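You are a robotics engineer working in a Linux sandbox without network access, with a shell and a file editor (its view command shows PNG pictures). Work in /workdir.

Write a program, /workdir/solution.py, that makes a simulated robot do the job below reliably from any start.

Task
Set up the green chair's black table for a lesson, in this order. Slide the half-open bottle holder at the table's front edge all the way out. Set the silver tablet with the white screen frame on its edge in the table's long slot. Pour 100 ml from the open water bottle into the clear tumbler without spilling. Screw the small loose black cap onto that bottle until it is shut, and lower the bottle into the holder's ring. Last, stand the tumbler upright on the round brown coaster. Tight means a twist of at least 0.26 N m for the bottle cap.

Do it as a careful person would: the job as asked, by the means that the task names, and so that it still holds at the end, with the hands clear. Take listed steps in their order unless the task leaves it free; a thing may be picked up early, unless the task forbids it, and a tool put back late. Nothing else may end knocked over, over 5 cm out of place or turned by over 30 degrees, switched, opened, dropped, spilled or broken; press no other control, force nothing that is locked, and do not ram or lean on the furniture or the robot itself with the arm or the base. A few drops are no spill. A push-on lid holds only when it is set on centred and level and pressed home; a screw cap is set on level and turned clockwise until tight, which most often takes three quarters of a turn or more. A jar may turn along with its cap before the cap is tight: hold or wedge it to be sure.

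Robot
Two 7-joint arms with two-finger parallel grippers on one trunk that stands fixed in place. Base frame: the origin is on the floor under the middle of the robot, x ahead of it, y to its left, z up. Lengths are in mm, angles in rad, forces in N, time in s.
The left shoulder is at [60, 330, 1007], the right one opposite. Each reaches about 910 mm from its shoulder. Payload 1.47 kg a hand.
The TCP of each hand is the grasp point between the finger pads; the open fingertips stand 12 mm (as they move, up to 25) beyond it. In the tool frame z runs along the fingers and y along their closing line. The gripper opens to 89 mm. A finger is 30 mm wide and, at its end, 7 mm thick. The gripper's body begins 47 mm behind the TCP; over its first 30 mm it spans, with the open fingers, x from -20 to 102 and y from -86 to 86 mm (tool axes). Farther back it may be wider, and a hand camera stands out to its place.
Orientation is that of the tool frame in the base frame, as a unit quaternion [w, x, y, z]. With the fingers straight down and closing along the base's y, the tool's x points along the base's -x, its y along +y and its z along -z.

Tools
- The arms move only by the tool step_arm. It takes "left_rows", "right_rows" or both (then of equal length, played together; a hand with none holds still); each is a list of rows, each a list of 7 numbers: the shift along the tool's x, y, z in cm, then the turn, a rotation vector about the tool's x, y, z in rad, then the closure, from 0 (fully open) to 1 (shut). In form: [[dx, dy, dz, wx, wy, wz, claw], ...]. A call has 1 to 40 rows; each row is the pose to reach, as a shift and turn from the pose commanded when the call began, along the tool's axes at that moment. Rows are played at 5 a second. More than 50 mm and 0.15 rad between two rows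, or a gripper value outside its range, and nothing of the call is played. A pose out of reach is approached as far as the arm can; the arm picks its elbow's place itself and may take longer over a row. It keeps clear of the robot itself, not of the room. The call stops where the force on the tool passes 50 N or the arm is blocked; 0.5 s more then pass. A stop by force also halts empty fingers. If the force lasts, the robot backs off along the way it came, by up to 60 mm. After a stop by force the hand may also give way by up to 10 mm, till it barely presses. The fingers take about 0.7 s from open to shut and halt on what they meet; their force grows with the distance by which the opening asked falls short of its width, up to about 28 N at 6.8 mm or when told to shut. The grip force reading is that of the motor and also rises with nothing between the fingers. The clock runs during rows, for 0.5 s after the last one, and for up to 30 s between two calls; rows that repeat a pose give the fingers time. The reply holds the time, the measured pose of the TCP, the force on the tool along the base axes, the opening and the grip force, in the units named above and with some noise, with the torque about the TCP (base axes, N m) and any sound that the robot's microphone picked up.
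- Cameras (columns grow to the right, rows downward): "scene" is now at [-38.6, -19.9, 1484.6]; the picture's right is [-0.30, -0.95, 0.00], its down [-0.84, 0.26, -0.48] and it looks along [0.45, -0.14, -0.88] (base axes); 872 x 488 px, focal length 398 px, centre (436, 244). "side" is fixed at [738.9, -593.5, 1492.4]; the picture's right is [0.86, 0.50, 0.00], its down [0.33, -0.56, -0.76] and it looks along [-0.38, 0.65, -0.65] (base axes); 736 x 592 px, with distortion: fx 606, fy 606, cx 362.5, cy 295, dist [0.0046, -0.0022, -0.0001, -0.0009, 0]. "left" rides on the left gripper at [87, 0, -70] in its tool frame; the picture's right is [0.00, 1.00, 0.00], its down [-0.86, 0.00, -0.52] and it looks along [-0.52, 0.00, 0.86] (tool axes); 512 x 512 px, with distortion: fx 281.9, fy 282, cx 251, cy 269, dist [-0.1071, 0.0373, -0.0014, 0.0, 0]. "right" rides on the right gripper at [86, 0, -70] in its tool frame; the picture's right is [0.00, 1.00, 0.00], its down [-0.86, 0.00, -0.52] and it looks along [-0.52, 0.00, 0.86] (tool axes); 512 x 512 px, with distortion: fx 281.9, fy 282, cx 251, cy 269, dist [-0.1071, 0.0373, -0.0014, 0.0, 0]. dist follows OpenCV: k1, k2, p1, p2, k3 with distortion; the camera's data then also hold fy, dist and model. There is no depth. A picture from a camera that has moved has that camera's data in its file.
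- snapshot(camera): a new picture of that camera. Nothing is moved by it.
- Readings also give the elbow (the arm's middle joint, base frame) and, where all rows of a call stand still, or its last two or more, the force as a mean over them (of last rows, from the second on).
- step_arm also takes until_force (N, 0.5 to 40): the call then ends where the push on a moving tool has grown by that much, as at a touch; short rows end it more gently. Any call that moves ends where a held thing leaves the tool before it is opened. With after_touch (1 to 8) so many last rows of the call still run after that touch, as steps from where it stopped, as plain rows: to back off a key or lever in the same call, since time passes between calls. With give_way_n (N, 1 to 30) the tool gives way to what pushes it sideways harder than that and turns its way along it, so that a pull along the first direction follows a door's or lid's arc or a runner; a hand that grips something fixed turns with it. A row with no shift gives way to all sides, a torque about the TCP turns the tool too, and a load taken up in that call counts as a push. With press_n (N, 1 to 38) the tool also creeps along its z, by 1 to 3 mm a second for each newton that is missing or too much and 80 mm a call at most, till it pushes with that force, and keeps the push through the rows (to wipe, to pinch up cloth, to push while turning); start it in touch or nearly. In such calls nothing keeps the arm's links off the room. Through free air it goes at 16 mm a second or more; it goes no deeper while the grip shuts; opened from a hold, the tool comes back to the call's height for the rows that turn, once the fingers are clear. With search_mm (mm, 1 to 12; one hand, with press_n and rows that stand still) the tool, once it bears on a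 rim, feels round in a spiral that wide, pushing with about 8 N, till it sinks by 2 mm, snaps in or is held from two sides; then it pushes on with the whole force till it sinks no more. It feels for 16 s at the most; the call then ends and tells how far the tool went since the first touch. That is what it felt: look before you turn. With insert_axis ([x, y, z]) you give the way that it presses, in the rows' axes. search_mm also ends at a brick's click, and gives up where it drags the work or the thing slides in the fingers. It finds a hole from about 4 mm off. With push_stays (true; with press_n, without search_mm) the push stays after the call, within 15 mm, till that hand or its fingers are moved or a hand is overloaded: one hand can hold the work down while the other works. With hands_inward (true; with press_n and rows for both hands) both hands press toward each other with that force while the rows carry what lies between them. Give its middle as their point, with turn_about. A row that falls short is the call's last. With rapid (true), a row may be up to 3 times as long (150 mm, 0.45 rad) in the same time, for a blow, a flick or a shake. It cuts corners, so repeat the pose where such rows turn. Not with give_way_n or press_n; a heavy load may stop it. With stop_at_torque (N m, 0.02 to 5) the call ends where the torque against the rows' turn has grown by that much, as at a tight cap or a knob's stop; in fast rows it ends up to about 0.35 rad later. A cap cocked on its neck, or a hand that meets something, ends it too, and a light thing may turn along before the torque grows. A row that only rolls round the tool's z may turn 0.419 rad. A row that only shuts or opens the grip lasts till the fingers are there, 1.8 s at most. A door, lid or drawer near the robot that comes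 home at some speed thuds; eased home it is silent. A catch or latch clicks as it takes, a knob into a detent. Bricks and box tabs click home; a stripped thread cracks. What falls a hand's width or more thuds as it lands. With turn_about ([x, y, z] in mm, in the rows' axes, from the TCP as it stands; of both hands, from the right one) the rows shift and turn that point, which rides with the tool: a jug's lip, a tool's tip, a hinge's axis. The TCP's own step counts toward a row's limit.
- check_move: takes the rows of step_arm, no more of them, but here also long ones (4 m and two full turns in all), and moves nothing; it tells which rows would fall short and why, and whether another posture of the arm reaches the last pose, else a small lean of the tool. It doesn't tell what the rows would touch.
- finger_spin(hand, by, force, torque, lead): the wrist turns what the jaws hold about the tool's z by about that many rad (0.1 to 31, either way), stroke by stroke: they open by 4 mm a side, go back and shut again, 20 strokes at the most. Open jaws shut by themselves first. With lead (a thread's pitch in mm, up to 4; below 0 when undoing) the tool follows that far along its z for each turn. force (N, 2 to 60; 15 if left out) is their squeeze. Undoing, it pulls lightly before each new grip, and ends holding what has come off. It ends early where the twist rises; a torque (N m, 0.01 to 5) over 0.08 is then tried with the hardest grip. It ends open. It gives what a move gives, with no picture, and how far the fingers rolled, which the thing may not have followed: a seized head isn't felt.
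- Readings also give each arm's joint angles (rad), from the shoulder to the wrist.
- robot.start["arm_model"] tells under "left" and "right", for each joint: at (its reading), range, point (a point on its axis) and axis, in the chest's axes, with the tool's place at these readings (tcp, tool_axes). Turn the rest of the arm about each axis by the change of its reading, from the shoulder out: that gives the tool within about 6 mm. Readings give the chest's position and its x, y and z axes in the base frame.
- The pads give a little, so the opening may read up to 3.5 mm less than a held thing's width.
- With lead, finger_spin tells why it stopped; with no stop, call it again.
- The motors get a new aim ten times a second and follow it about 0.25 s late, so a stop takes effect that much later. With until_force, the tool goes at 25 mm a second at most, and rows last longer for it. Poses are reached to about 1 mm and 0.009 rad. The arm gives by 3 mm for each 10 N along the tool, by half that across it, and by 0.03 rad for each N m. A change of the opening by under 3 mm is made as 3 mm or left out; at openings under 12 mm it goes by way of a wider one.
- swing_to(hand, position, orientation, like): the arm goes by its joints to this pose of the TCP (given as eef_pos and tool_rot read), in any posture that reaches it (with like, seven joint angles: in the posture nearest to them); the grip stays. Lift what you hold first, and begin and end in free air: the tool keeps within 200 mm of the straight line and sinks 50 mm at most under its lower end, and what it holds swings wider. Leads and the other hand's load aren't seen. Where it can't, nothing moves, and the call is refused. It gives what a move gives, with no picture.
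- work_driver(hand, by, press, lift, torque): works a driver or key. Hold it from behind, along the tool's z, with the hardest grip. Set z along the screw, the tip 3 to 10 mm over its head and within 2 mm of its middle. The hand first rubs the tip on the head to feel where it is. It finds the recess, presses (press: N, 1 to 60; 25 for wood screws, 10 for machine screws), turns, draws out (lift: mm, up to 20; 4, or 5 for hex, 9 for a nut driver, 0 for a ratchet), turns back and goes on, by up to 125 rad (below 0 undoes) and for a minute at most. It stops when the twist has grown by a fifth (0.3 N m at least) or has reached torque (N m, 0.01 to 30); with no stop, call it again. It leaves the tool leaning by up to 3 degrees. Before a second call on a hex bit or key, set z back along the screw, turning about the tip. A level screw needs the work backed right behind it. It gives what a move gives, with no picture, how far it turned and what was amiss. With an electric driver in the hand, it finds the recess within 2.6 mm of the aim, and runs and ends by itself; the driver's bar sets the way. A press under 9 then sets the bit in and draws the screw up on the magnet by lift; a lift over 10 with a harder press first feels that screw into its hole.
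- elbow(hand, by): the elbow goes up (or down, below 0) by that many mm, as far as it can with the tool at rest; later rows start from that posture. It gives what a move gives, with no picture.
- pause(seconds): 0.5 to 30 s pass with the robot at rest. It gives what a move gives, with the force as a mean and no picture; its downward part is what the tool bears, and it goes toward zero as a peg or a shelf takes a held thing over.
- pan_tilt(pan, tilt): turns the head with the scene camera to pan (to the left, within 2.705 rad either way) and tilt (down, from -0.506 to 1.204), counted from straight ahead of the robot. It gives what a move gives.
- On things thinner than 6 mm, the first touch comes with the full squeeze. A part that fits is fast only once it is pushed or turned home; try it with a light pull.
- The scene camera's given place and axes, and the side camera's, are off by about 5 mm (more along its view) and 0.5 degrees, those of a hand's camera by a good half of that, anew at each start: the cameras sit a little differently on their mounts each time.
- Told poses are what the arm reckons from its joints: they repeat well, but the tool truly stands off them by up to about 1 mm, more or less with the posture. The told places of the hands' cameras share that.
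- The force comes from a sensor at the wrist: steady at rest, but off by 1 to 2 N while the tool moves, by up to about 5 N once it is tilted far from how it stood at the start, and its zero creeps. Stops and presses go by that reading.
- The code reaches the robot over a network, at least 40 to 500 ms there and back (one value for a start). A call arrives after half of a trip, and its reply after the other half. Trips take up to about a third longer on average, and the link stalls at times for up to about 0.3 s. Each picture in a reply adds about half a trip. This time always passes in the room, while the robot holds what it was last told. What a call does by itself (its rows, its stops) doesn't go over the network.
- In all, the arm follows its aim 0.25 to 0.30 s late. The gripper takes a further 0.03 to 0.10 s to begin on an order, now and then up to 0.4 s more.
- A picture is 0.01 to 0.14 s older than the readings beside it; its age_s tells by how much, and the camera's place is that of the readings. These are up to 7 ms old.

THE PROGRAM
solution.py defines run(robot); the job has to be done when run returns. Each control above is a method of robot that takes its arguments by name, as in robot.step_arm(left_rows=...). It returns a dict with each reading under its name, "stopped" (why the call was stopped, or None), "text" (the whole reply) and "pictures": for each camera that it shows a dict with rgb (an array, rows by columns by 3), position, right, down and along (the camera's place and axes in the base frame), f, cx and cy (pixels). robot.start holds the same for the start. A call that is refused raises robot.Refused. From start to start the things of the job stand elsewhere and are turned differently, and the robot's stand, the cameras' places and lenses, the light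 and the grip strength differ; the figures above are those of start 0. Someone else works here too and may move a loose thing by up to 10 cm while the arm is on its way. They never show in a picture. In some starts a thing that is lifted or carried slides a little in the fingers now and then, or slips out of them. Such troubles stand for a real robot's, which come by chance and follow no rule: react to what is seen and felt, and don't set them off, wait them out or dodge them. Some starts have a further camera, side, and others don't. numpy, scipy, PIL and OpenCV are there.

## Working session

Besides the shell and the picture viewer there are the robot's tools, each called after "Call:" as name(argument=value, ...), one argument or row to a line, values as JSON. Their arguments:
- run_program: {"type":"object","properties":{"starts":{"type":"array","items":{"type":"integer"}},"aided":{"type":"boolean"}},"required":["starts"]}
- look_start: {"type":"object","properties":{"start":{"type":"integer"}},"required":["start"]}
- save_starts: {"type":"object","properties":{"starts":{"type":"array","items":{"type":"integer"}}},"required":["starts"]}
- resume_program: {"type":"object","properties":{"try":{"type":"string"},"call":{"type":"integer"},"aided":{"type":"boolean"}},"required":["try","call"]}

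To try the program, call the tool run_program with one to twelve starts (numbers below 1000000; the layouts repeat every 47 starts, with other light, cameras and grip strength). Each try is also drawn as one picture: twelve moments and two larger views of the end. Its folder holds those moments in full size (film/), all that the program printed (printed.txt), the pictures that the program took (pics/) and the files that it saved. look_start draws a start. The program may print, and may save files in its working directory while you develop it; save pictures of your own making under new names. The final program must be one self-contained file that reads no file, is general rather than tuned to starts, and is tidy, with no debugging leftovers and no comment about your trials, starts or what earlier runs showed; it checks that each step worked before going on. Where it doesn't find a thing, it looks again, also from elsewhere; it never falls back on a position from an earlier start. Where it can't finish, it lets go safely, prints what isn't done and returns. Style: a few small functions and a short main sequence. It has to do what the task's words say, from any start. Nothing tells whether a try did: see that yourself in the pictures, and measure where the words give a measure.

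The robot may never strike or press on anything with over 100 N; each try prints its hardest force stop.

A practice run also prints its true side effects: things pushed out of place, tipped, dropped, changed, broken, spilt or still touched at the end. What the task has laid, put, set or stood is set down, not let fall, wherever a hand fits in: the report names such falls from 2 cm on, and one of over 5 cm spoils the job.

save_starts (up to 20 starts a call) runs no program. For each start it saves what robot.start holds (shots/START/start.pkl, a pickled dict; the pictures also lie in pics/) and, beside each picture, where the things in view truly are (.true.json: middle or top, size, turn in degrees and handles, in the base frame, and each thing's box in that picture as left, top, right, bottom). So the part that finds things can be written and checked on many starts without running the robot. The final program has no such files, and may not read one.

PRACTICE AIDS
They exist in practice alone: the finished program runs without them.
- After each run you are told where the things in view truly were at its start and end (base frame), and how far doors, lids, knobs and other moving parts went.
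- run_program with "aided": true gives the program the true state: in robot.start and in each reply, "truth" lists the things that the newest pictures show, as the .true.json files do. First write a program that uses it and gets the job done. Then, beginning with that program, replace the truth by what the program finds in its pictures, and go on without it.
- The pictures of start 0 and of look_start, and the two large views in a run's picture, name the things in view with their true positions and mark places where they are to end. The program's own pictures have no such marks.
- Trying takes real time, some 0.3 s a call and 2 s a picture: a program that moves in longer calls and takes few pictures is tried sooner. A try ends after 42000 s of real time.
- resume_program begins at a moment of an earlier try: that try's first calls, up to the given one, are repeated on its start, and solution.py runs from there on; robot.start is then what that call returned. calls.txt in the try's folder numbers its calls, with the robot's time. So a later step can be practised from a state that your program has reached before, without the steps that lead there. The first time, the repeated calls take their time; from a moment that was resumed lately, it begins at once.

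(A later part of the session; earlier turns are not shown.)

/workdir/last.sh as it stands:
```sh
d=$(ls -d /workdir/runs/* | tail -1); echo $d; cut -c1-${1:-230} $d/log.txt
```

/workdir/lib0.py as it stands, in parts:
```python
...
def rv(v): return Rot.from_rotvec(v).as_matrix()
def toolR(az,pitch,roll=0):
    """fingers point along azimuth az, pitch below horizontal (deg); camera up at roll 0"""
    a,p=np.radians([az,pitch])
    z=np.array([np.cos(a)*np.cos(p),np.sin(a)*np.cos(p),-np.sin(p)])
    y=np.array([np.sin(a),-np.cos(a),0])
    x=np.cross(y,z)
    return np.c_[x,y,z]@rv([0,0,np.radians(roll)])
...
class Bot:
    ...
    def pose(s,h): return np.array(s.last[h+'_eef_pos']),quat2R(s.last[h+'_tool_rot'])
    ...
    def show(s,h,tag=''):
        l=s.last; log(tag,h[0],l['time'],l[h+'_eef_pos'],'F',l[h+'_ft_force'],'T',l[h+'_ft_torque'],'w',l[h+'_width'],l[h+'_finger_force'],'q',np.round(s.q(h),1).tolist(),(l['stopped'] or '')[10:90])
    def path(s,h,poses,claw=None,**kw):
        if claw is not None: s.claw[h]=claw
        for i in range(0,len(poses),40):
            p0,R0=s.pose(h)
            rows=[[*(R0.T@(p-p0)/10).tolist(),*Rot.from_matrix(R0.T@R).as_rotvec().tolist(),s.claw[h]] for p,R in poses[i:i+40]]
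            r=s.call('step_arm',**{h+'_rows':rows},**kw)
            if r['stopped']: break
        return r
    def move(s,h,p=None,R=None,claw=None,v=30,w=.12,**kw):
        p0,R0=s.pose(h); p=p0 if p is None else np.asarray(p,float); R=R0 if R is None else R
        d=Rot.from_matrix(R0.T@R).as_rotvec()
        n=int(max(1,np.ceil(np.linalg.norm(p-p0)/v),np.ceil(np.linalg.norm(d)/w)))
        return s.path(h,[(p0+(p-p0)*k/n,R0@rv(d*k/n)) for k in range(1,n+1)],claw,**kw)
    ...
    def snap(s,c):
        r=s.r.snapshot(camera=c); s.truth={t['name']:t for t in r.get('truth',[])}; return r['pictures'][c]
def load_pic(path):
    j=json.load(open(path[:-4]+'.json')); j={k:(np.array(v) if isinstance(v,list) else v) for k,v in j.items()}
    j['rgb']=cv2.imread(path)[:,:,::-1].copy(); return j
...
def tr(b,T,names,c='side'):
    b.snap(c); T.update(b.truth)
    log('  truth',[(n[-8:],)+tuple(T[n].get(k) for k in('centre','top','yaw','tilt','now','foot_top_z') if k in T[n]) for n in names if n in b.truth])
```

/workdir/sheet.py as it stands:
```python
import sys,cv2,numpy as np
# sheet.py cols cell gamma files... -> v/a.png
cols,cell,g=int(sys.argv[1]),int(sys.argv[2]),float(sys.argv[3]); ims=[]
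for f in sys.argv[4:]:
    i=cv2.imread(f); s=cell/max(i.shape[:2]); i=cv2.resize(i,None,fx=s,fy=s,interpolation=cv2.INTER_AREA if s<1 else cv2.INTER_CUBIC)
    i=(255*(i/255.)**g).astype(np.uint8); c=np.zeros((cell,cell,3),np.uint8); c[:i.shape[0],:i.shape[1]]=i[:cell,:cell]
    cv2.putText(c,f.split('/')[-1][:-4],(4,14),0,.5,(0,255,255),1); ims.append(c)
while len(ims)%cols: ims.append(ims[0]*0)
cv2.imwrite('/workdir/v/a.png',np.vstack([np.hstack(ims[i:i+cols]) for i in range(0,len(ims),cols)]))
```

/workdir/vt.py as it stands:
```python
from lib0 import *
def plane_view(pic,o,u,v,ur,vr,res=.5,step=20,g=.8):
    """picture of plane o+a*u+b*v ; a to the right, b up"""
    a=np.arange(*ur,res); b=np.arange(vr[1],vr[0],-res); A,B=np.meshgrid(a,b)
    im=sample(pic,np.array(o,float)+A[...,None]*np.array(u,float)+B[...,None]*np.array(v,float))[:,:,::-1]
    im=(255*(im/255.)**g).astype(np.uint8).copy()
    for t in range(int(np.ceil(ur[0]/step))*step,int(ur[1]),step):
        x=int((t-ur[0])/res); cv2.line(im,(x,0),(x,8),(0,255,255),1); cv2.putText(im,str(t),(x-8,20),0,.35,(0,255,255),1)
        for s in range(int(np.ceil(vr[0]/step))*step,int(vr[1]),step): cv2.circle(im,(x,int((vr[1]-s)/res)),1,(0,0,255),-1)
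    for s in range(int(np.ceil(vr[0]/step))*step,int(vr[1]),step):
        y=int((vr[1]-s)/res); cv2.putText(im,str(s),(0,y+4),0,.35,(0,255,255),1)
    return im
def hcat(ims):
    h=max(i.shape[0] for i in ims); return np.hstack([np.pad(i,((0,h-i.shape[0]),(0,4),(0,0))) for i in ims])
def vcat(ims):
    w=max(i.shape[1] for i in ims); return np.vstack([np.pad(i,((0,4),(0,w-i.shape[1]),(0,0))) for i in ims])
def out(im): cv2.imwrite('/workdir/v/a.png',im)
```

```bash
cd /workdir; sh last.sh 330 | sed 's/0\.0,/0,/g; s/\.0,/,/g; s/\.0\]/]/g'; cd runs/019*/pics; python /workdir/sheet.py 4 350 .7 $(ls *_left.png *_right.png | sort -n | tail -11)
```

```text
/workdir/runs/019_start0
  truth [('r bottle', [499, 59, 857], -93, 0, [770, 944]), ('der ring', [237, 159, 710], -88.0), ('e holder', [262, 160, 759], 102.0), ('tumbler', [608, 144, 816], 126, 0, [770, 862]), ('coaster', [659, -82, 773], -94, 0, [770, 776])]
  truth [('r bottle', [499, 59, 857], -93, 0, [770, 944]), ('der ring', [237, 159, 710], -88.0), ('e holder', [262, 160, 759], 102.0), ('tumbler', [608, 144, 816], 126, 0, [770, 862]), ('coaster', [659, -82, 773], -94, 0, [770, 776])]
 l 442.2 [498.1, 59.7, 951.9] F [0.1, 0, 0] T [-0.04, 0, 0.01] w 31.6 27.9 q [-1.4, -0.8, 1.6, 1.8, 0.8, 1.3, 0] 
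 r 445.7 [497.2, -65.8, 847.8] F [0.6, 0.6, 0] T [0.01, 0.03, 0.1] w 88.8 0.1 q [-0, 0.5, 0.1, 2.2, 1.6, 1.4, -2.7] 
 l 447.4 [498.1, 59.7, 971.6] F [-0.2, 0.5, -2.4] T [-0.06, -0.06, -0.01] w 31.6 28.3 q [-1.4, -0.7, 1.6, 1.8, 0.8, 1.4, 0] 
  truth [('r bottle', [499, 60, 877], -93, 0, [790, 964]), ('der ring', [237, 159, 710], -88.0), ('e holder', [262, 160, 759], 102.0), ('tumbler', [608, 144, 816], 126, 0, [770, 862]), ('coaster', [659, -82, 773], -94, 0, [770, 776])]
 l 452.0 [237.5, 160.3, 971.5] F [0.2, 0.4, -1.7] T [-0.05, 0, 0] w 31.6 28.2 q [-0.4, -1.2, 0.7, 2.6, 0.7, 1.6, -0] 
  truth [('r bottle', [237, 159, 876], -93, 1, [788, 964]), ('der ring', [237, 159, 710], -88.0), ('e holder', [262, 160, 759], 102.0), ('tumbler', [608, 144, 816], 126, 0, [770, 862]), ('coaster', [659, -82, 773], -94, 0, [770, 776])]
 l 458.3 [237.3, 158.7, 892.5] F [-0.1, 0.4, -1] T [-0.05, 0, 0] w 31.6 27.6 q [-0.3, -1.3, 0.9, 2.8, 0.9, 1.5, -0]  row 22 (left hand): the force on the tool changed by as much as was asked; the 
  truth [('r bottle', [237, 158, 798], -93, 1, [710, 886]), ('der ring', [238, 159, 710], -88.0), ('e holder', [262, 160, 759], 102.0), ('tumbler', [608, 144, 816], 126, 0, [770, 862]), ('coaster', [659, -82, 773], -94, 0, [770, 776])]
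 l 462.6 [237, 159.4, 993.2] F [0, 0.6, -0.4] T [-0.09, -0.03, -0.01] w 62.4 0.0 q [-0.4, -1.2, 0.7, 2.6, 0.7, 1.7, -0] 
  truth [('r bottle', [236, 157, 798], -93, 0, [710, 885]), ('der ring', [238, 159, 710], -88.0), ('e holder', [262, 160, 759], 102.0), ('tumbler', [608, 144, 816], 126, 0, [770, 862]), ('coaster', [659, -82, 773], -94, 0, [770, 776])]
 l 466.9 [330.9, 379.2, 1119.7] F [0, 0.3, -0.5] T [-0.05, -0.01, -0.01] w 62.4 0.0 q [-0.7, -0.7, 0.3, 2.2, 0.2, 1.7, -0.4] 
 r 471.1 [553.8, 79, 933.1] F [-0.2, 0.8, -0.2] T [-0.06, -0.01, -0.05] w 88.8 0.0 q [0.6, 0.3, 0.2, 2, 1.1, 0, -1.2] 
 r 473.1 [585.6, 117.2, 883.9] F [0, 0.3, -0.1] T [-0.02, 0, -0.01] w 88.8 0.0 q [0.6, 0.6, 0.2, 1.8, 1.1, -0, -1.2] 
 r 476.7 [608.1, 143.6, 847.2] F [-0.1, 0.2, -0.4] T [0.01, -0.03, -0.02] w 88.8 0.1 q [0.6, 0.7, 0.2, 1.7, 1, -0, -1.2] 
  truth [('r bottle', [236, 157, 798], -93, 0, [710, 885]), ('der ring', [238, 159, 710], -88.0), ('e holder', [262, 160, 759], 102.0), ('tumbler', [608, 144, 816], 126, 0, [770, 862]), ('coaster', [659, -82, 773], -94, 0, [770, 776])]
 r 479.3 [607.7, 143.8, 847.7] F [0, 0.6, -0.2] T [0.03, -0.09, 0.01] w 77.6 28.0 q [0.6, 0.7, 0.2, 1.7, 1, -0, -1.2] 
  truth [('r bottle', [236, 157, 797], -93, 0, [710, 885]), ('der ring', [237, 159, 710], -88.0), ('e holder', [262, 160, 759], 102.0), ('tumbler', [610, 143, 816], 125, 0, [770, 862]), ('coaster', [659, -82, 773], -94, 0, [770, 776])]
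 r 482.0 [608.6, 143.2, 867.6] F [0.2, 0.5, -4] T [-0.06, 0.03, -0.01] w 77.6 27.7 q [0.7, 0.7, 0.1, 1.7, 1, 0, -1.1] 
  truth [('r bottle', [236, 157, 797], -93, 0, [710, 885]), ('der ring', [238, 159, 710], -88.0), ('e holder', [262, 160, 759], 102.0), ('tumbler', [611, 143, 836], 125, 0, [790, 882]), ('coaster', [659, -82, 773], -94, 0, [770, 776])]
 r 487.2 [659.3, -81, 867.9] F [-0.1, 0.5, -4.3] T [-0.04, -0.03, -0.04] w 77.6 28.3 q [-0.1, 0.6, 0.7, 2, 1.2, -0.3, -1.5] 
  truth [('r bottle', [236, 157, 797], -93, 0, [710, 885]), ('der ring', [238, 159, 710], -88.0), ('e holder', [262, 160, 759], 102.0), ('tumbler', [661, -83, 835], 106, 0, [789, 881]), ('coaster', [659, -82, 773], -94, 0, [770, 776])]
 r 490.5 [659.8, -80.6, 855] F [0, -0.2, -1.9] T [0, -0.02, -0.02] w 77.6 27.8 q [-0.2, 0.7, 0.8, 2, 1.1, -0.4, -1.4]  row 7 (right hand): the force on the tool changed by as much as was asked; the 
  truth [('r bottle', [236, 157, 797], -93, 0, [710, 885]), ('der ring', [238, 159, 710], -88.0), ('e holder', [262, 160, 759], 102.0), ('tumbler', [661, -83, 822], 106, 0, [776, 868]), ('coaster', [659, -80, 773], -94, 0, [770, 776])]
 r 495.1 [586.2, -124.3, 939.4] F [-0.3, 0.4, -0.3] T [-0.03, -0.04, -0.03] w 88.8 0.0 q [-0.3, 0.1, 0.9, 2.3, 1.2, -0.1, -1.3] 
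  truth [('r bottle', [236, 157, 797], -93, 0, [710, 885]), ('der ring', [238, 159, 710], -88.0), ('e holder', [262, 160, 759], 102.0), ('tumbler', [661, -83, 822], 106, 0, [776, 868]), ('coaster', [659, -80, 773], -94, 0, [770, 776])]
```

View /workdir/v/a.png

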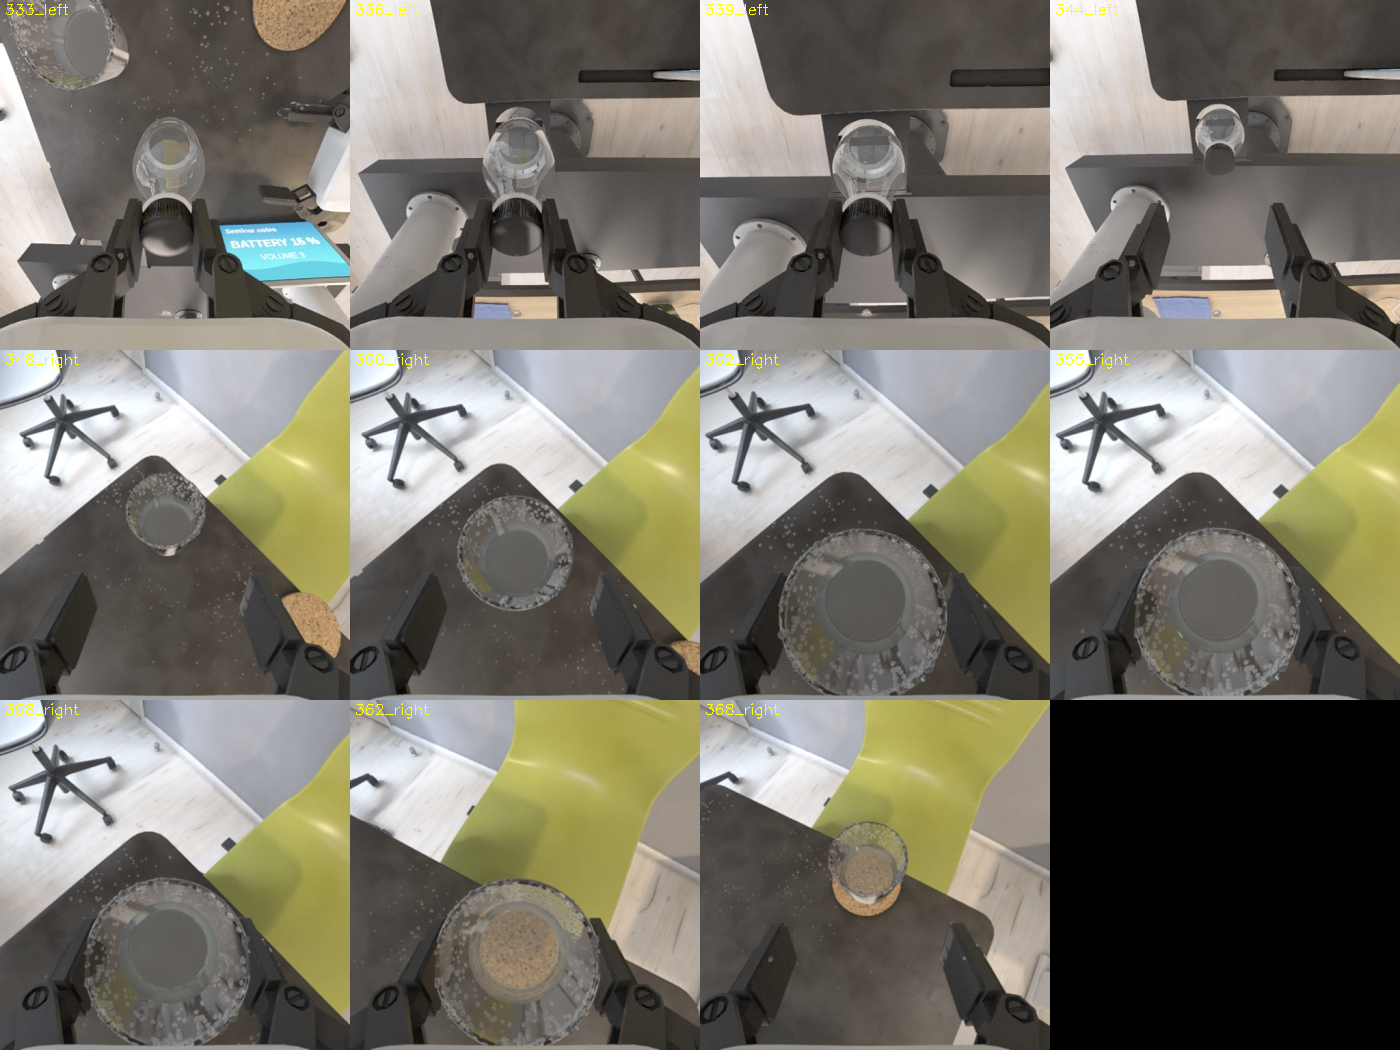

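```bash
cd /workdir
cat > solution.py <<'E'
import sys; sys.path.insert(0,'/workdir')
from lib0 import *
def run(robot):
    b=Bot(robot); T={}
    r=robot.pause(seconds=.5); b.last.update(r)
    h='right'; b.claw['right']=1
    b.move(h,[500,-450,950],toolR(20,45)); p,R=b.pose(h)
    b.move(h,p,rv(R[:,1]*0)@R@rv([0,-1.7,0]),w=.06); b.show(h)
    p,R=b.pose(h); b.move(h,p,R@rv([0,-.4,0]),w=.06); b.show(h)
    robot.pause(seconds=8); tr(b,T,('tumbler',)); b.snap(h)
E
grep -n "48[23]\.[0-9] s" runs/019_start0/calls.txt
```

```text
304:304 482.0 s step_arm
305:305 482.4 s snapshot
306:306 482.9 s snapshot
```

Call:
resume_program(
  try="runs/019_start0",
  call=304,
  aided=true,
)

```text
start 0: the program ran to its end; ended at 507 s after 7 calls; force stops 0; side effects: glass tipped; spilled 123 ml or g; glass is still touched; something was spilt; picture: runs/020_start0/film.png
truly, at the start (base frame, mm): green chair bottle holder middle [301.0, 164.0, 759.0], slid to 60.0 (shut 0.0, open 102.0); tablet middle [452.0, -170.0, 775.0], turned -180.0 degrees; green chair tablet slot top [315.0, -85.0, 757.0], turned -89.0 degrees; water bottle middle [489.0, 46.0, 857.0], turned -97.0 degrees; tumbler middle [605.0, 143.0, 816.0], turned 125.0 degrees; green chair bottle holder ring top [276.0, 164.0, 710.0], turned -89.0 degrees; coaster middle [653.0, -83.0, 773.0], turned -95.0 degrees; bottle cap middle [470.0, 150.0, 777.0], turned -90.0 degrees; green chair holder stirrup middle [294.0, 164.0, 724.0], turned to -37.1 degrees (shut -90.0, open 0.0)
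truly, at the end (base frame, mm): green chair bottle holder middle [262.0, 160.0, 759.0], slid to 102.0 (shut 0.0, open 102.0); tablet middle [321.0, -126.0, 826.0], turned -179.0 degrees; green chair tablet slot top [320.0, -87.0, 757.0], turned -88.0 degrees; water bottle middle [236.0, 157.0, 797.0], turned -93.0 degrees; tumbler middle [472.0, -460.0, 962.0], turned 116.0 degrees; coaster middle [659.0, -82.0, 773.0], turned -94.0 degrees; bottle cap middle [236.0, 157.0, 880.0], turned -175.0 degrees
truly, parts that move: green chair bottle holder slides from 0 (shut) to 102 (open) mm: 60 at the start, 60 to 102 on the way, 102 at the end; green chair holder stirrup turns from -90 (shut) to 0 (open) degrees: -37.1 at the start, -37.1 to -0 on the way, -0 at the end; green chair table turns from 0 (shut) to 268 (open) degrees: -0 at the start, -0 to -0 on the way, -0 at the end
```

```bash
cd /workdir; sh last.sh 330
```

```text
/workdir/runs/020_start0
 r 495.1 [500.3, -449.5, 950.4] F [0.3, 0.3, -2.8] T [0.01, -0.05, 0.04] w 77.6 28.1 q [-2.7, -0.8, 2.4, 1.3, -0.0, 2.0, -0.7] 
 r 497.5 [501.0, -449.8, 950.5] F [1.0, -0.1, -2.5] T [0.05, -0.08, -0.03] w 77.6 27.6 q [-2.8, -1.2, 2.4, 0.8, -0.2, 2.4, -0.9] 
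  truth [('tumbler', [472.0, -460.0, 962.0], 116.0, 116, [899.0, 1026.0])]
```

```bash
cd /workdir; ls runs/019_start0/pics | tail -5; python - <<'E'
import pickle,numpy as np,os
print([ (s,'side' in pickle.load(open(f'shots/{s}/start.pkl','rb'))['pictures']) for s in range(0,40,3)])
A=[]
for s in range(40):
    d=pickle.load(open(f'shots/{s}/start.pkl','rb')); A.append(d['left_eef_pos']+d['right_eef_pos']+d['chest position']+d['head pan, tilt']+[d['pictures']['scene']['f'],d['pictures']['left']['f']]+list(d['pictures']['scene']['position']))
A=np.array(A); np.set_printoptions(suppress=True,linewidth=200); print(A.min(0).round(2)); print(A.max(0).round(2))
print(d['pictures']['left'].keys())
E
cat > solution.py <<'E'
import sys; sys.path.insert(0,'/workdir')
from lib0 import *
def run(robot):
    b=Bot(robot); T={t['name']:t for t in robot.start['truth']}
    sl=T['green chair tablet slot']; yaw=sl['yaw']+90; Z=rv([0,0,np.radians(yaw)]); o=np.r_[sl['top'][:2],0]
    W=lambda x,y,z:o+Z@[x,y,z]
    for az,p in ((180,(90,-60,1060)),(90,(130,-60,1060)),(0,(170,-60,1060))):
        b.move('right',W(*p),toolR(az+yaw,90),v=45,w=.14); b.show('right'); b.snap('right')
    b.move('right',[330,-480,1120],v=45)
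    for az,p in ((180,(120,170,1080)),(-90,(170,120,1080)),(0,(200,170,1080)),(90,(160,190,1080))):
        b.move('left',W(*p),toolR(az+yaw,90),v=45,w=.14); b.show('left'); b.snap('left')
    b.move('left',[300,450,1120],v=45); b.snap('scene')
    r=robot.pause(seconds=.5); T.update(b.truth); json.dump(T,open('truth.json','w'))
E
```

```text
365_side.png
368_right.json
368_right.png
369_side.json
369_side.png
[(0, True), (3, True), (6, True), (9, True), (12, True), (15, True), (18, True), (21, True), (24, True), (27, True), (30, True), (33, True), (36, True), (39, True)]
[ 300.9   106.7  1095.5   341.4  -193.   1095.2    -0.2    -0.1  1006.8    -0.34    0.78  293.8   281.9   -38.6   -26.8  1484.  ]
[ 408.3   252.4  1203.4   503.2   -75.3  1196.5     0.3     0.2  1007.2     0.35    1.08  401.8   281.9   -20.4    27.1  1507.1 ]
dict_keys(['position', 'right', 'down', 'along', 'f', 'cx', 'cy', 'fy', 'dist', 'model', 'age_s', 'rgb'])
```

Call:
run_program(
  starts=[0,71,109,13,167,21],
  aided=true,
)

```text
start 0: the program ran to its end; ended at 31 s after 18 calls; force stops 0; side effects: chair holder was not taken as far as it goes; picture: runs/021_start0/film.png
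truly, at the start (base frame, mm): green chair bottle holder middle [301.0, 164.0, 759.0], slid to 60.0 (shut 0.0, open 102.0); tablet middle [452.0, -170.0, 775.0], turned -180.0 degrees; green chair tablet slot top [315.0, -85.0, 757.0], turned -89.0 degrees; water bottle middle [489.0, 46.0, 857.0], turned -97.0 degrees; tumbler middle [605.0, 143.0, 816.0], turned 125.0 degrees; green chair bottle holder ring top [276.0, 164.0, 710.0], turned -89.0 degrees; coaster middle [653.0, -83.0, 773.0], turned -95.0 degrees; bottle cap middle [470.0, 150.0, 777.0], turned -90.0 degrees; green chair holder stirrup middle [294.0, 164.0, 724.0], turned to -37.1 degrees (shut -90.0, open 0.0)
truly, at the end (base frame, mm): green chair bottle holder middle [301.0, 164.0, 759.0], slid to 60.0 (shut 0.0, open 102.0); tablet middle [452.0, -170.0, 775.0], turned -180.0 degrees; green chair tablet slot top [315.0, -85.0, 757.0], turned -89.0 degrees; water bottle middle [489.0, 46.0, 857.0], turned -97.0 degrees; tumbler middle [605.0, 143.0, 816.0], turned 125.0 degrees; green chair bottle holder ring top [276.0, 164.0, 710.0], turned -89.0 degrees; coaster middle [653.0, -83.0, 773.0], turned -95.0 degrees
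truly, parts that move: green chair bottle holder slides from 0 (shut) to 102 (open) mm: 60 at the start, 60 to 60 on the way, 60 at the end; green chair holder stirrup turns from -90 (shut) to 0 (open) degrees: -37.1 at the start, -37.1 to -37.1 on the way, -37.1 at the end; green chair table turns from 0 (shut) to 268 (open) degrees: -0 at the start, -0 to -0 on the way, -0 at the end; green chair table bracket turns from 0 (shut) to -100 (open) degrees: 0 at the start, 0 to 0 on the way, 0 at the end

start 71: the program ran to its end; ended at 31 s after 18 calls; force stops 0; side effects: chair holder was not taken as far as it goes; picture: runs/021_start71/film.png
truly, at the start (base frame, mm): green chair bottle holder middle [451.0, 164.0, 759.0], slid to 60.0 (shut 0.0, open 102.0); tablet middle [602.0, -170.0, 775.0], turned -180.0 degrees; green chair tablet slot top [465.0, -85.0, 757.0], turned -89.0 degrees; water bottle middle [638.0, 69.0, 857.0], turned -97.0 degrees; tumbler middle [771.0, 81.0, 816.0], turned 120.0 degrees; green chair bottle holder ring top [426.0, 163.0, 710.0], turned -89.0 degrees; coaster middle [737.0, -99.0, 773.0], turned -174.0 degrees; green chair holder stirrup middle [444.0, 164.0, 724.0], turned to -37.1 degrees (shut -90.0, open 0.0); bottle cap middle [620.0, 150.0, 777.0], turned -90.0 degrees
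truly, at the end (base frame, mm): green chair bottle holder middle [451.0, 164.0, 759.0], slid to 60.0 (shut 0.0, open 102.0); tablet middle [602.0, -170.0, 775.0], turned -180.0 degrees; green chair tablet slot top [465.0, -85.0, 757.0], turned -89.0 degrees; water bottle middle [638.0, 69.0, 857.0], turned -97.0 degrees; tumbler middle [771.0, 81.0, 816.0], turned 120.0 degrees; green chair bottle holder ring top [426.0, 163.0, 710.0], turned -89.0 degrees; coaster middle [737.0, -99.0, 773.0], turned -174.0 degrees
truly, parts that move: green chair bottle holder slides from 0 (shut) to 102 (open) mm: 60 at the start, 60 to 60 on the way, 60 at the end; green chair holder stirrup turns from -90 (shut) to 0 (open) degrees: -37.1 at the start, -37.1 to -37.1 on the way, -37.1 at the end; green chair table turns from 0 (shut) to 268 (open) degrees: -0 at the start, -0 to -0 on the way, -0 at the end; green chair table bracket turns from 0 (shut) to -100 (open) degrees: 0 at the start, 0 to 0 on the way, 0 at the end

start 109: the program ran to its end; ended at 27 s after 18 calls; force stops 0; side effects: chair holder was not taken as far as it goes; picture: runs/021_start109/film.png
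truly, at the start (base frame, mm): green chair bottle holder middle [351.0, 164.0, 759.0], slid to 60.0 (shut 0.0, open 102.0); tablet middle [500.0, -170.0, 775.0], turned -179.0 degrees; green chair tablet slot top [364.0, -85.0, 757.0], turned -89.0 degrees; water bottle middle [564.0, 14.0, 857.0], turned 178.0 degrees; tumbler middle [439.0, 63.0, 816.0], turned -111.0 degrees; green chair bottle holder ring top [326.0, 164.0, 710.0], turned -89.0 degrees; coaster middle [637.0, -242.0, 773.0], turned 79.0 degrees; bottle cap middle [520.0, 150.0, 777.0], turned -90.0 degrees; green chair table middle [548.0, -21.0, 761.0], turned to -0.0 degrees (shut 0.0, open 268.0); green chair holder stirrup middle [344.0, 164.0, 724.0], turned to -37.1 degrees (shut -90.0, open 0.0)
truly, at the end (base frame, mm): green chair bottle holder middle [351.0, 164.0, 759.0], slid to 60.0 (shut 0.0, open 102.0); tablet middle [500.0, -170.0, 775.0], turned -179.0 degrees; green chair tablet slot top [364.0, -85.0, 757.0], turned -89.0 degrees; water bottle middle [564.0, 14.0, 857.0], turned 178.0 degrees; tumbler middle [439.0, 63.0, 816.0], turned -111.0 degrees; green chair bottle holder ring top [326.0, 164.0, 710.0], turned -89.0 degrees; coaster middle [637.0, -242.0, 773.0], turned 79.0 degrees
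truly, parts that move: green chair bottle holder slides from 0 (shut) to 102 (open) mm: 60 at the start, 60 to 60 on the way, 60 at the end; green chair table turns from 0 (shut) to 268 (open) degrees: -0 at the start, -0 to -0 on the way, -0 at the end; green chair holder stirrup turns from -90 (shut) to 0 (open) degrees: -37.1 at the start, -37.1 to -37.1 on the way, -37.1 at the end; green chair table bracket turns from 0 (shut) to -100 (open) degrees: 0 at the start, 0 to 0 on the way, 0 at the end

start 13: the program ran to its end; ended at 30 s after 18 calls; force stops 0; side effects: chair holder was not taken as far as it goes; picture: runs/021_start13/film.png
truly, at the start (base frame, mm): green chair bottle holder middle [301.0, 164.0, 759.0], slid to 60.0 (shut 0.0, open 102.0); tablet middle [450.0, -170.0, 775.0], turned -179.0 degrees; green chair tablet slot top [314.0, -85.0, 757.0], turned -89.0 degrees; water bottle middle [480.0, 49.0, 857.0], turned -122.0 degrees; tumbler middle [588.0, -5.0, 816.0], turned 176.0 degrees; green chair bottle holder ring top [276.0, 164.0, 710.0], turned -89.0 degrees; coaster middle [631.0, -219.0, 773.0], turned 4.0 degrees; green chair table middle [498.0, -21.0, 761.0], turned to -0.0 degrees (shut 0.0, open 268.0); bottle cap middle [470.0, 150.0, 777.0], turned -90.0 degrees; green chair holder stirrup middle [294.0, 164.0, 724.0], turned to -37.1 degrees (shut -90.0, open 0.0)
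truly, at the end (base frame, mm): green chair bottle holder middle [301.0, 164.0, 759.0], slid to 60.0 (shut 0.0, open 102.0); tablet middle [450.0, -170.0, 775.0], turned -179.0 degrees; green chair tablet slot top [314.0, -85.0, 757.0], turned -89.0 degrees; water bottle middle [480.0, 49.0, 857.0], turned -122.0 degrees; tumbler middle [588.0, -5.0, 816.0], turned 176.0 degrees; green chair bottle holder ring top [276.0, 164.0, 710.0], turned -89.0 degrees; coaster middle [631.0, -219.0, 773.0], turned 4.0 degrees
truly, parts that move: green chair bottle holder slides from 0 (shut) to 102 (open) mm: 60 at the start, 60 to 60 on the way, 60 at the end; green chair table turns from 0 (shut) to 268 (open) degrees: -0 at the start, -0 to -0 on the way, -0 at the end; green chair holder stirrup turns from -90 (shut) to 0 (open) degrees: -37.1 at the start, -37.1 to -37.1 on the way, -37.1 at the end; green chair table bracket turns from 0 (shut) to -100 (open) degrees: 0 at the start, 0 to 0 on the way, 0 at the end

start 167: the program ran to its end; ended at 27 s after 18 calls; force stops 0; side effects: chair holder was not taken as far as it goes; picture: runs/021_start167/film.png
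truly, at the start (base frame, mm): green chair bottle holder middle [351.0, 214.0, 759.0], slid to 60.0 (shut 0.0, open 102.0); tablet middle [502.0, -120.0, 775.0], turned -179.0 degrees; green chair tablet slot top [365.0, -35.0, 757.0], turned -89.0 degrees; water bottle middle [577.0, 122.0, 857.0], turned -112.0 degrees; tumbler middle [635.0, 249.0, 816.0], turned -123.0 degrees; green chair bottle holder ring top [326.0, 213.0, 710.0], turned -89.0 degrees; coaster middle [686.0, -169.0, 773.0], turned -141.0 degrees; bottle cap middle [520.0, 200.0, 777.0], turned -90.0 degrees
truly, at the end (base frame, mm): green chair bottle holder middle [351.0, 214.0, 759.0], slid to 60.0 (shut 0.0, open 102.0); tablet middle [502.0, -120.0, 775.0], turned -179.0 degrees; green chair tablet slot top [365.0, -35.0, 757.0], turned -89.0 degrees; water bottle middle [577.0, 122.0, 857.0], turned -112.0 degrees; tumbler middle [635.0, 249.0, 816.0], turned -123.0 degrees; green chair bottle holder ring top [326.0, 213.0, 710.0], turned -89.0 degrees; coaster middle [686.0, -169.0, 773.0], turned -141.0 degrees
truly, parts that move: green chair bottle holder slides from 0 (shut) to 102 (open) mm: 60 at the start, 60 to 60 on the way, 60 at the end; green chair table turns from 0 (shut) to 268 (open) degrees: -0 at the start, -0 to -0 on the way, -0 at the end; green chair holder stirrup turns from -90 (shut) to 0 (open) degrees: -37.1 at the start, -37.1 to -37.1 on the way, -37.1 at the end; green chair table bracket turns from 0 (shut) to -100 (open) degrees: 0 at the start, 0 to 0 on the way, 0 at the end

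start 21: the program ran to its end; ended at 35 s after 18 calls; force stops 0; side effects: chair holder was not taken as far as it goes; picture: runs/021_start21/film.png
truly, at the start (base frame, mm): green chair bottle holder middle [401.0, 114.0, 759.0], slid to 60.0 (shut 0.0, open 102.0); tablet middle [552.0, -220.0, 775.0], turned -180.0 degrees; green chair tablet slot top [415.0, -135.0, 757.0], turned -89.0 degrees; water bottle middle [605.0, -8.0, 857.0], turned 100.0 degrees; tumbler middle [720.0, 164.0, 816.0], turned -50.0 degrees; green chair bottle holder ring top [376.0, 113.0, 710.0], turned -89.0 degrees; coaster middle [691.0, -133.0, 773.0], turned 168.0 degrees; green chair table middle [598.0, -71.0, 761.0], turned to -0.0 degrees (shut 0.0, open 268.0); bottle cap middle [570.0, 100.0, 777.0], turned -90.0 degrees
truly, at the end (base frame, mm): green chair bottle holder middle [401.0, 114.0, 759.0], slid to 60.0 (shut 0.0, open 102.0); tablet middle [552.0, -220.0, 775.0], turned -180.0 degrees; green chair tablet slot top [415.0, -135.0, 757.0], turned -89.0 degrees; water bottle middle [605.0, -8.0, 857.0], turned 100.0 degrees; tumbler middle [720.0, 164.0, 816.0], turned -50.0 degrees; green chair bottle holder ring top [376.0, 113.0, 710.0], turned -89.0 degrees; coaster middle [691.0, -133.0, 773.0], turned 168.0 degrees
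truly, parts that move: green chair bottle holder slides from 0 (shut) to 102 (open) mm: 60 at the start, 60 to 60 on the way, 60 at the end; green chair table turns from 0 (shut) to 268 (open) degrees: -0 at the start, -0 to -0 on the way, -0 at the end; green chair table bracket turns from 0 (shut) to -100 (open) degrees: 0 at the start, 0 to 0 on the way, 0 at the end; green chair holder stirrup turns from -90 (shut) to 0 (open) degrees: -37.1 at the start, -37.1 to -37.1 on the way, -37.1 at the end
```

```bash
cd /workdir; ls runs/021_start71/pics | grep png | tr '\n' ' '; cd runs; python ../sheet.py 4 440 1 $(ls 021_start71/pics/*.png | grep -v 000_ ) $(ls 021_start109/pics/*left.png | grep -v 000_ )
```

```text
000_left.png 000_right.png 000_scene.png 000_side.png 002_right.png 005_right.png 007_right.png 011_left.png 014_left.png 016_left.png 019_left.png 021_scene.png 
```

View /workdir/v/a.png

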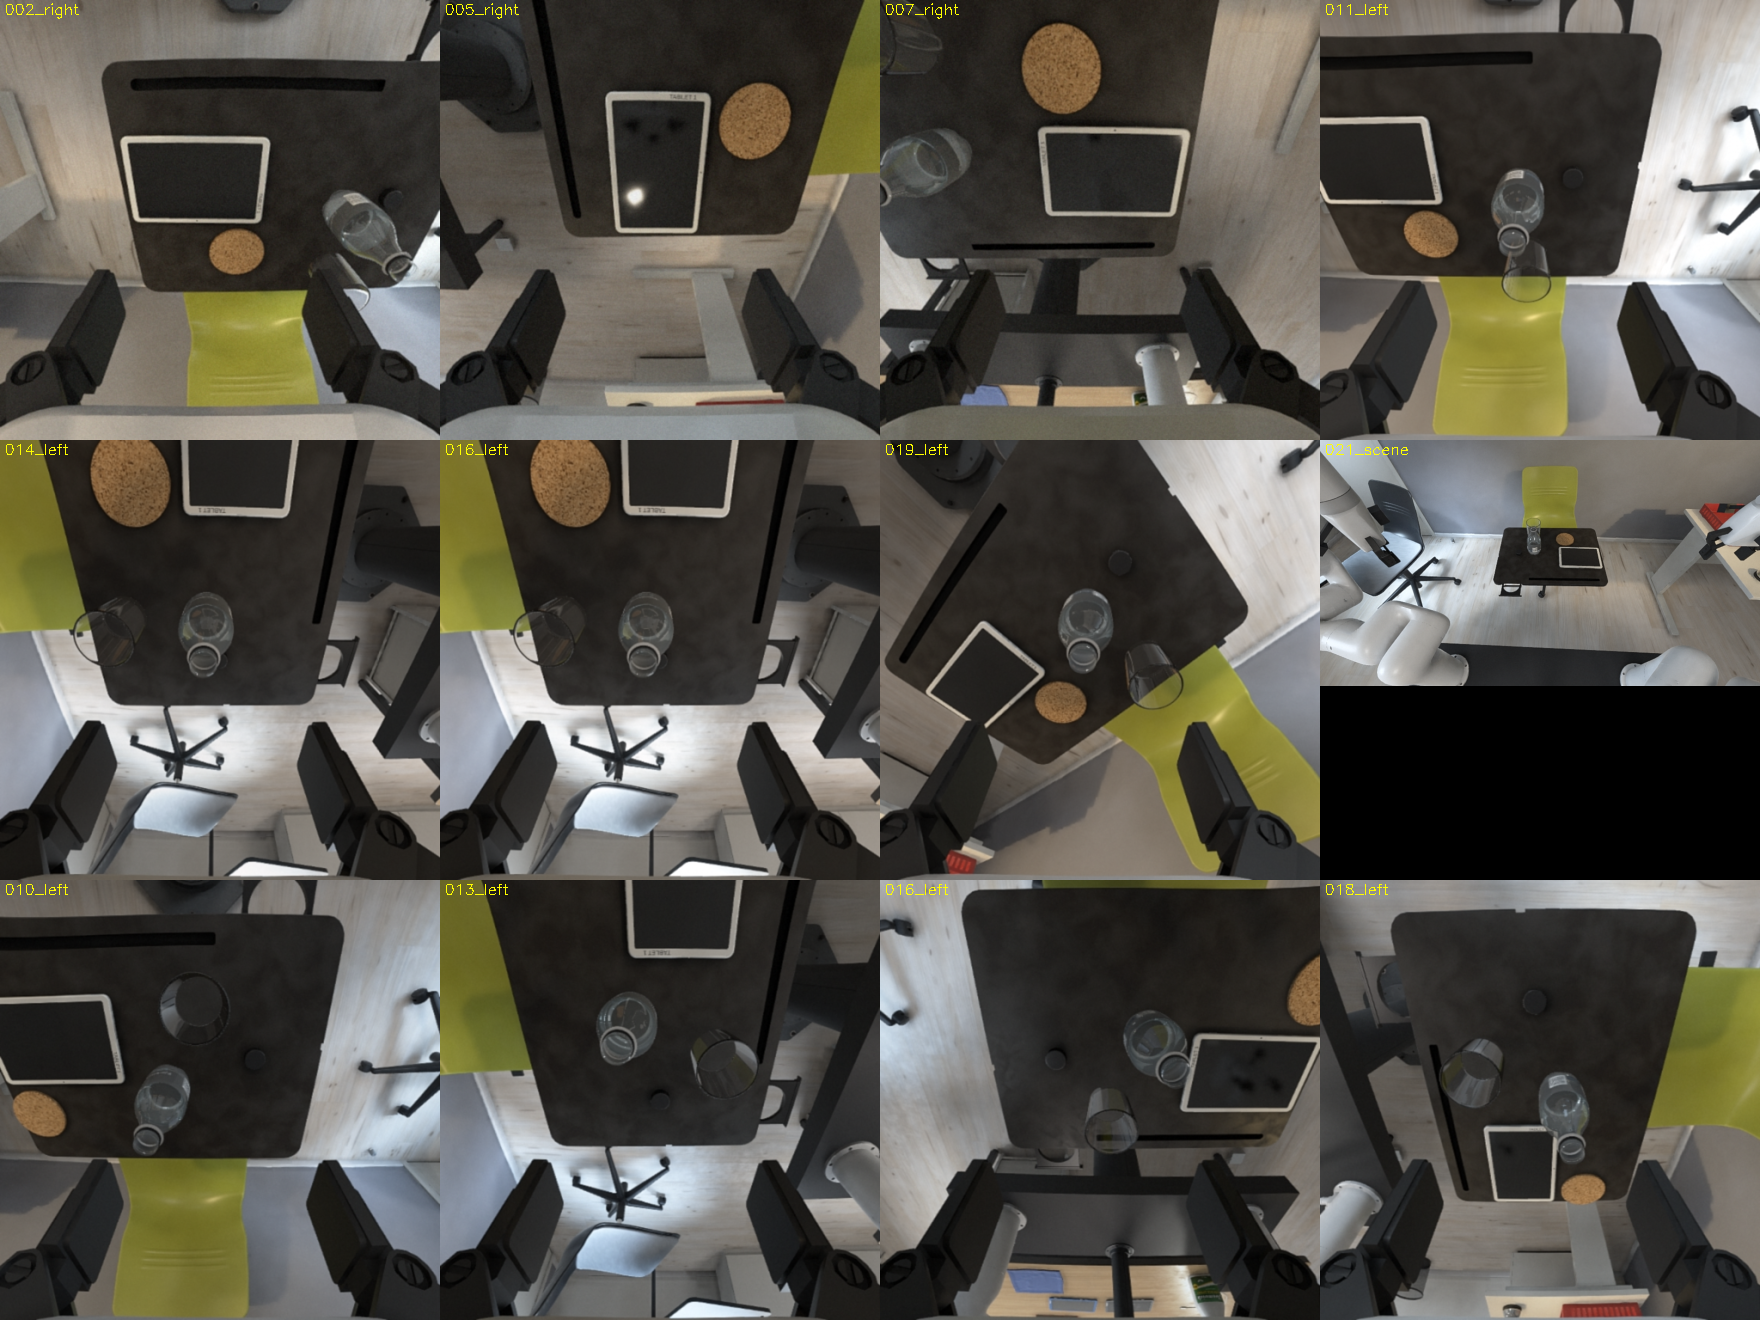

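```bash
cd /workdir; cut -c1-250 runs/021_start71/log.txt | sed 's/F \[.*w 88.[0-9] 0.[0-9]//'; cat > t1.py <<'E'
from vt import *
d='runs/021_start109/'; T=json.load(open(d+'truth.json')); sl=T['green chair tablet slot']; print(sl, T.get('green chair table'), T['green chair bottle holder'])
Z=rv([0,0,np.radians(1.4)]); o=np.r_[sl['top'][:2],770]
ims=[plane_view(load_pic(d+'pics/'+n+'.png'),o,Z@[0,-1,0],Z@[1,0,0],(-350,230),(-120,420),.65,50,.6) for n in ('010_left','018_left')]
out(hcat(ims))
E
python t1.py
```

```text
 r 2.4 [555.1, -142.2, 1060.6]  q [0.7, 0.2, -0.4, 1.6, 0.1, 1.4, -2.8] 
 r 6.5 [596.5, -143.8, 1059.1]  q [0.8, 0.4, -0.6, 1.4, 0.2, 1.5, -1.4] 
 r 9.9 [636.1, -141.8, 1060.0]  q [0.8, 0.6, -0.8, 1.1, 0.4, 1.6, 0.1] 
 l 16.4 [582.0, 87.0, 1080.2]  q [1.0, 0.5, -0.8, 1.2, 0.3, 1.6, -2.9] 
 l 20.2 [630.8, 39.1, 1078.9]  q [0.6, 0.9, -0.4, 0.4, 0.4, 1.9, -1.2] 
 l 22.1 [630.8, 39.3, 1079.1]  q [0.6, 0.9, -0.4, 0.4, 0.4, 1.9, -1.2] 
 l 26.6 [624.9, 90.4, 1079.7]  q [-0.1, 1.1, 1.9, 0.8, -1.5, 2.1, -3.1] 
{'name': 'green chair tablet slot', 'top': [364.0, -85.0, 757.0], 'size': [340.0, 15.0], 'yaw': -89.0} {'name': 'green chair table', 'centre': [548.0, -21.0, 761.0], 'handles': [[542.0, -281.0, 761.0]], 'moves': 'turns', 'axis': [-1.0, -0.03, 0.0], 'pivot': [628.0, 262.0, 733.0], 'now': -0.0, 'shut_open': [0.0, 268.0]} {'name': 'green chair bottle holder', 'centre': [351.0, 164.0, 759.0], 'handles': [[285.0, 162.0, 751.0]], 'moves': 'slides', 'axis': [-1.0, -0.03, 0.0], 'now': 60.0, 'shut_open': [0.0, 102.0]}
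```

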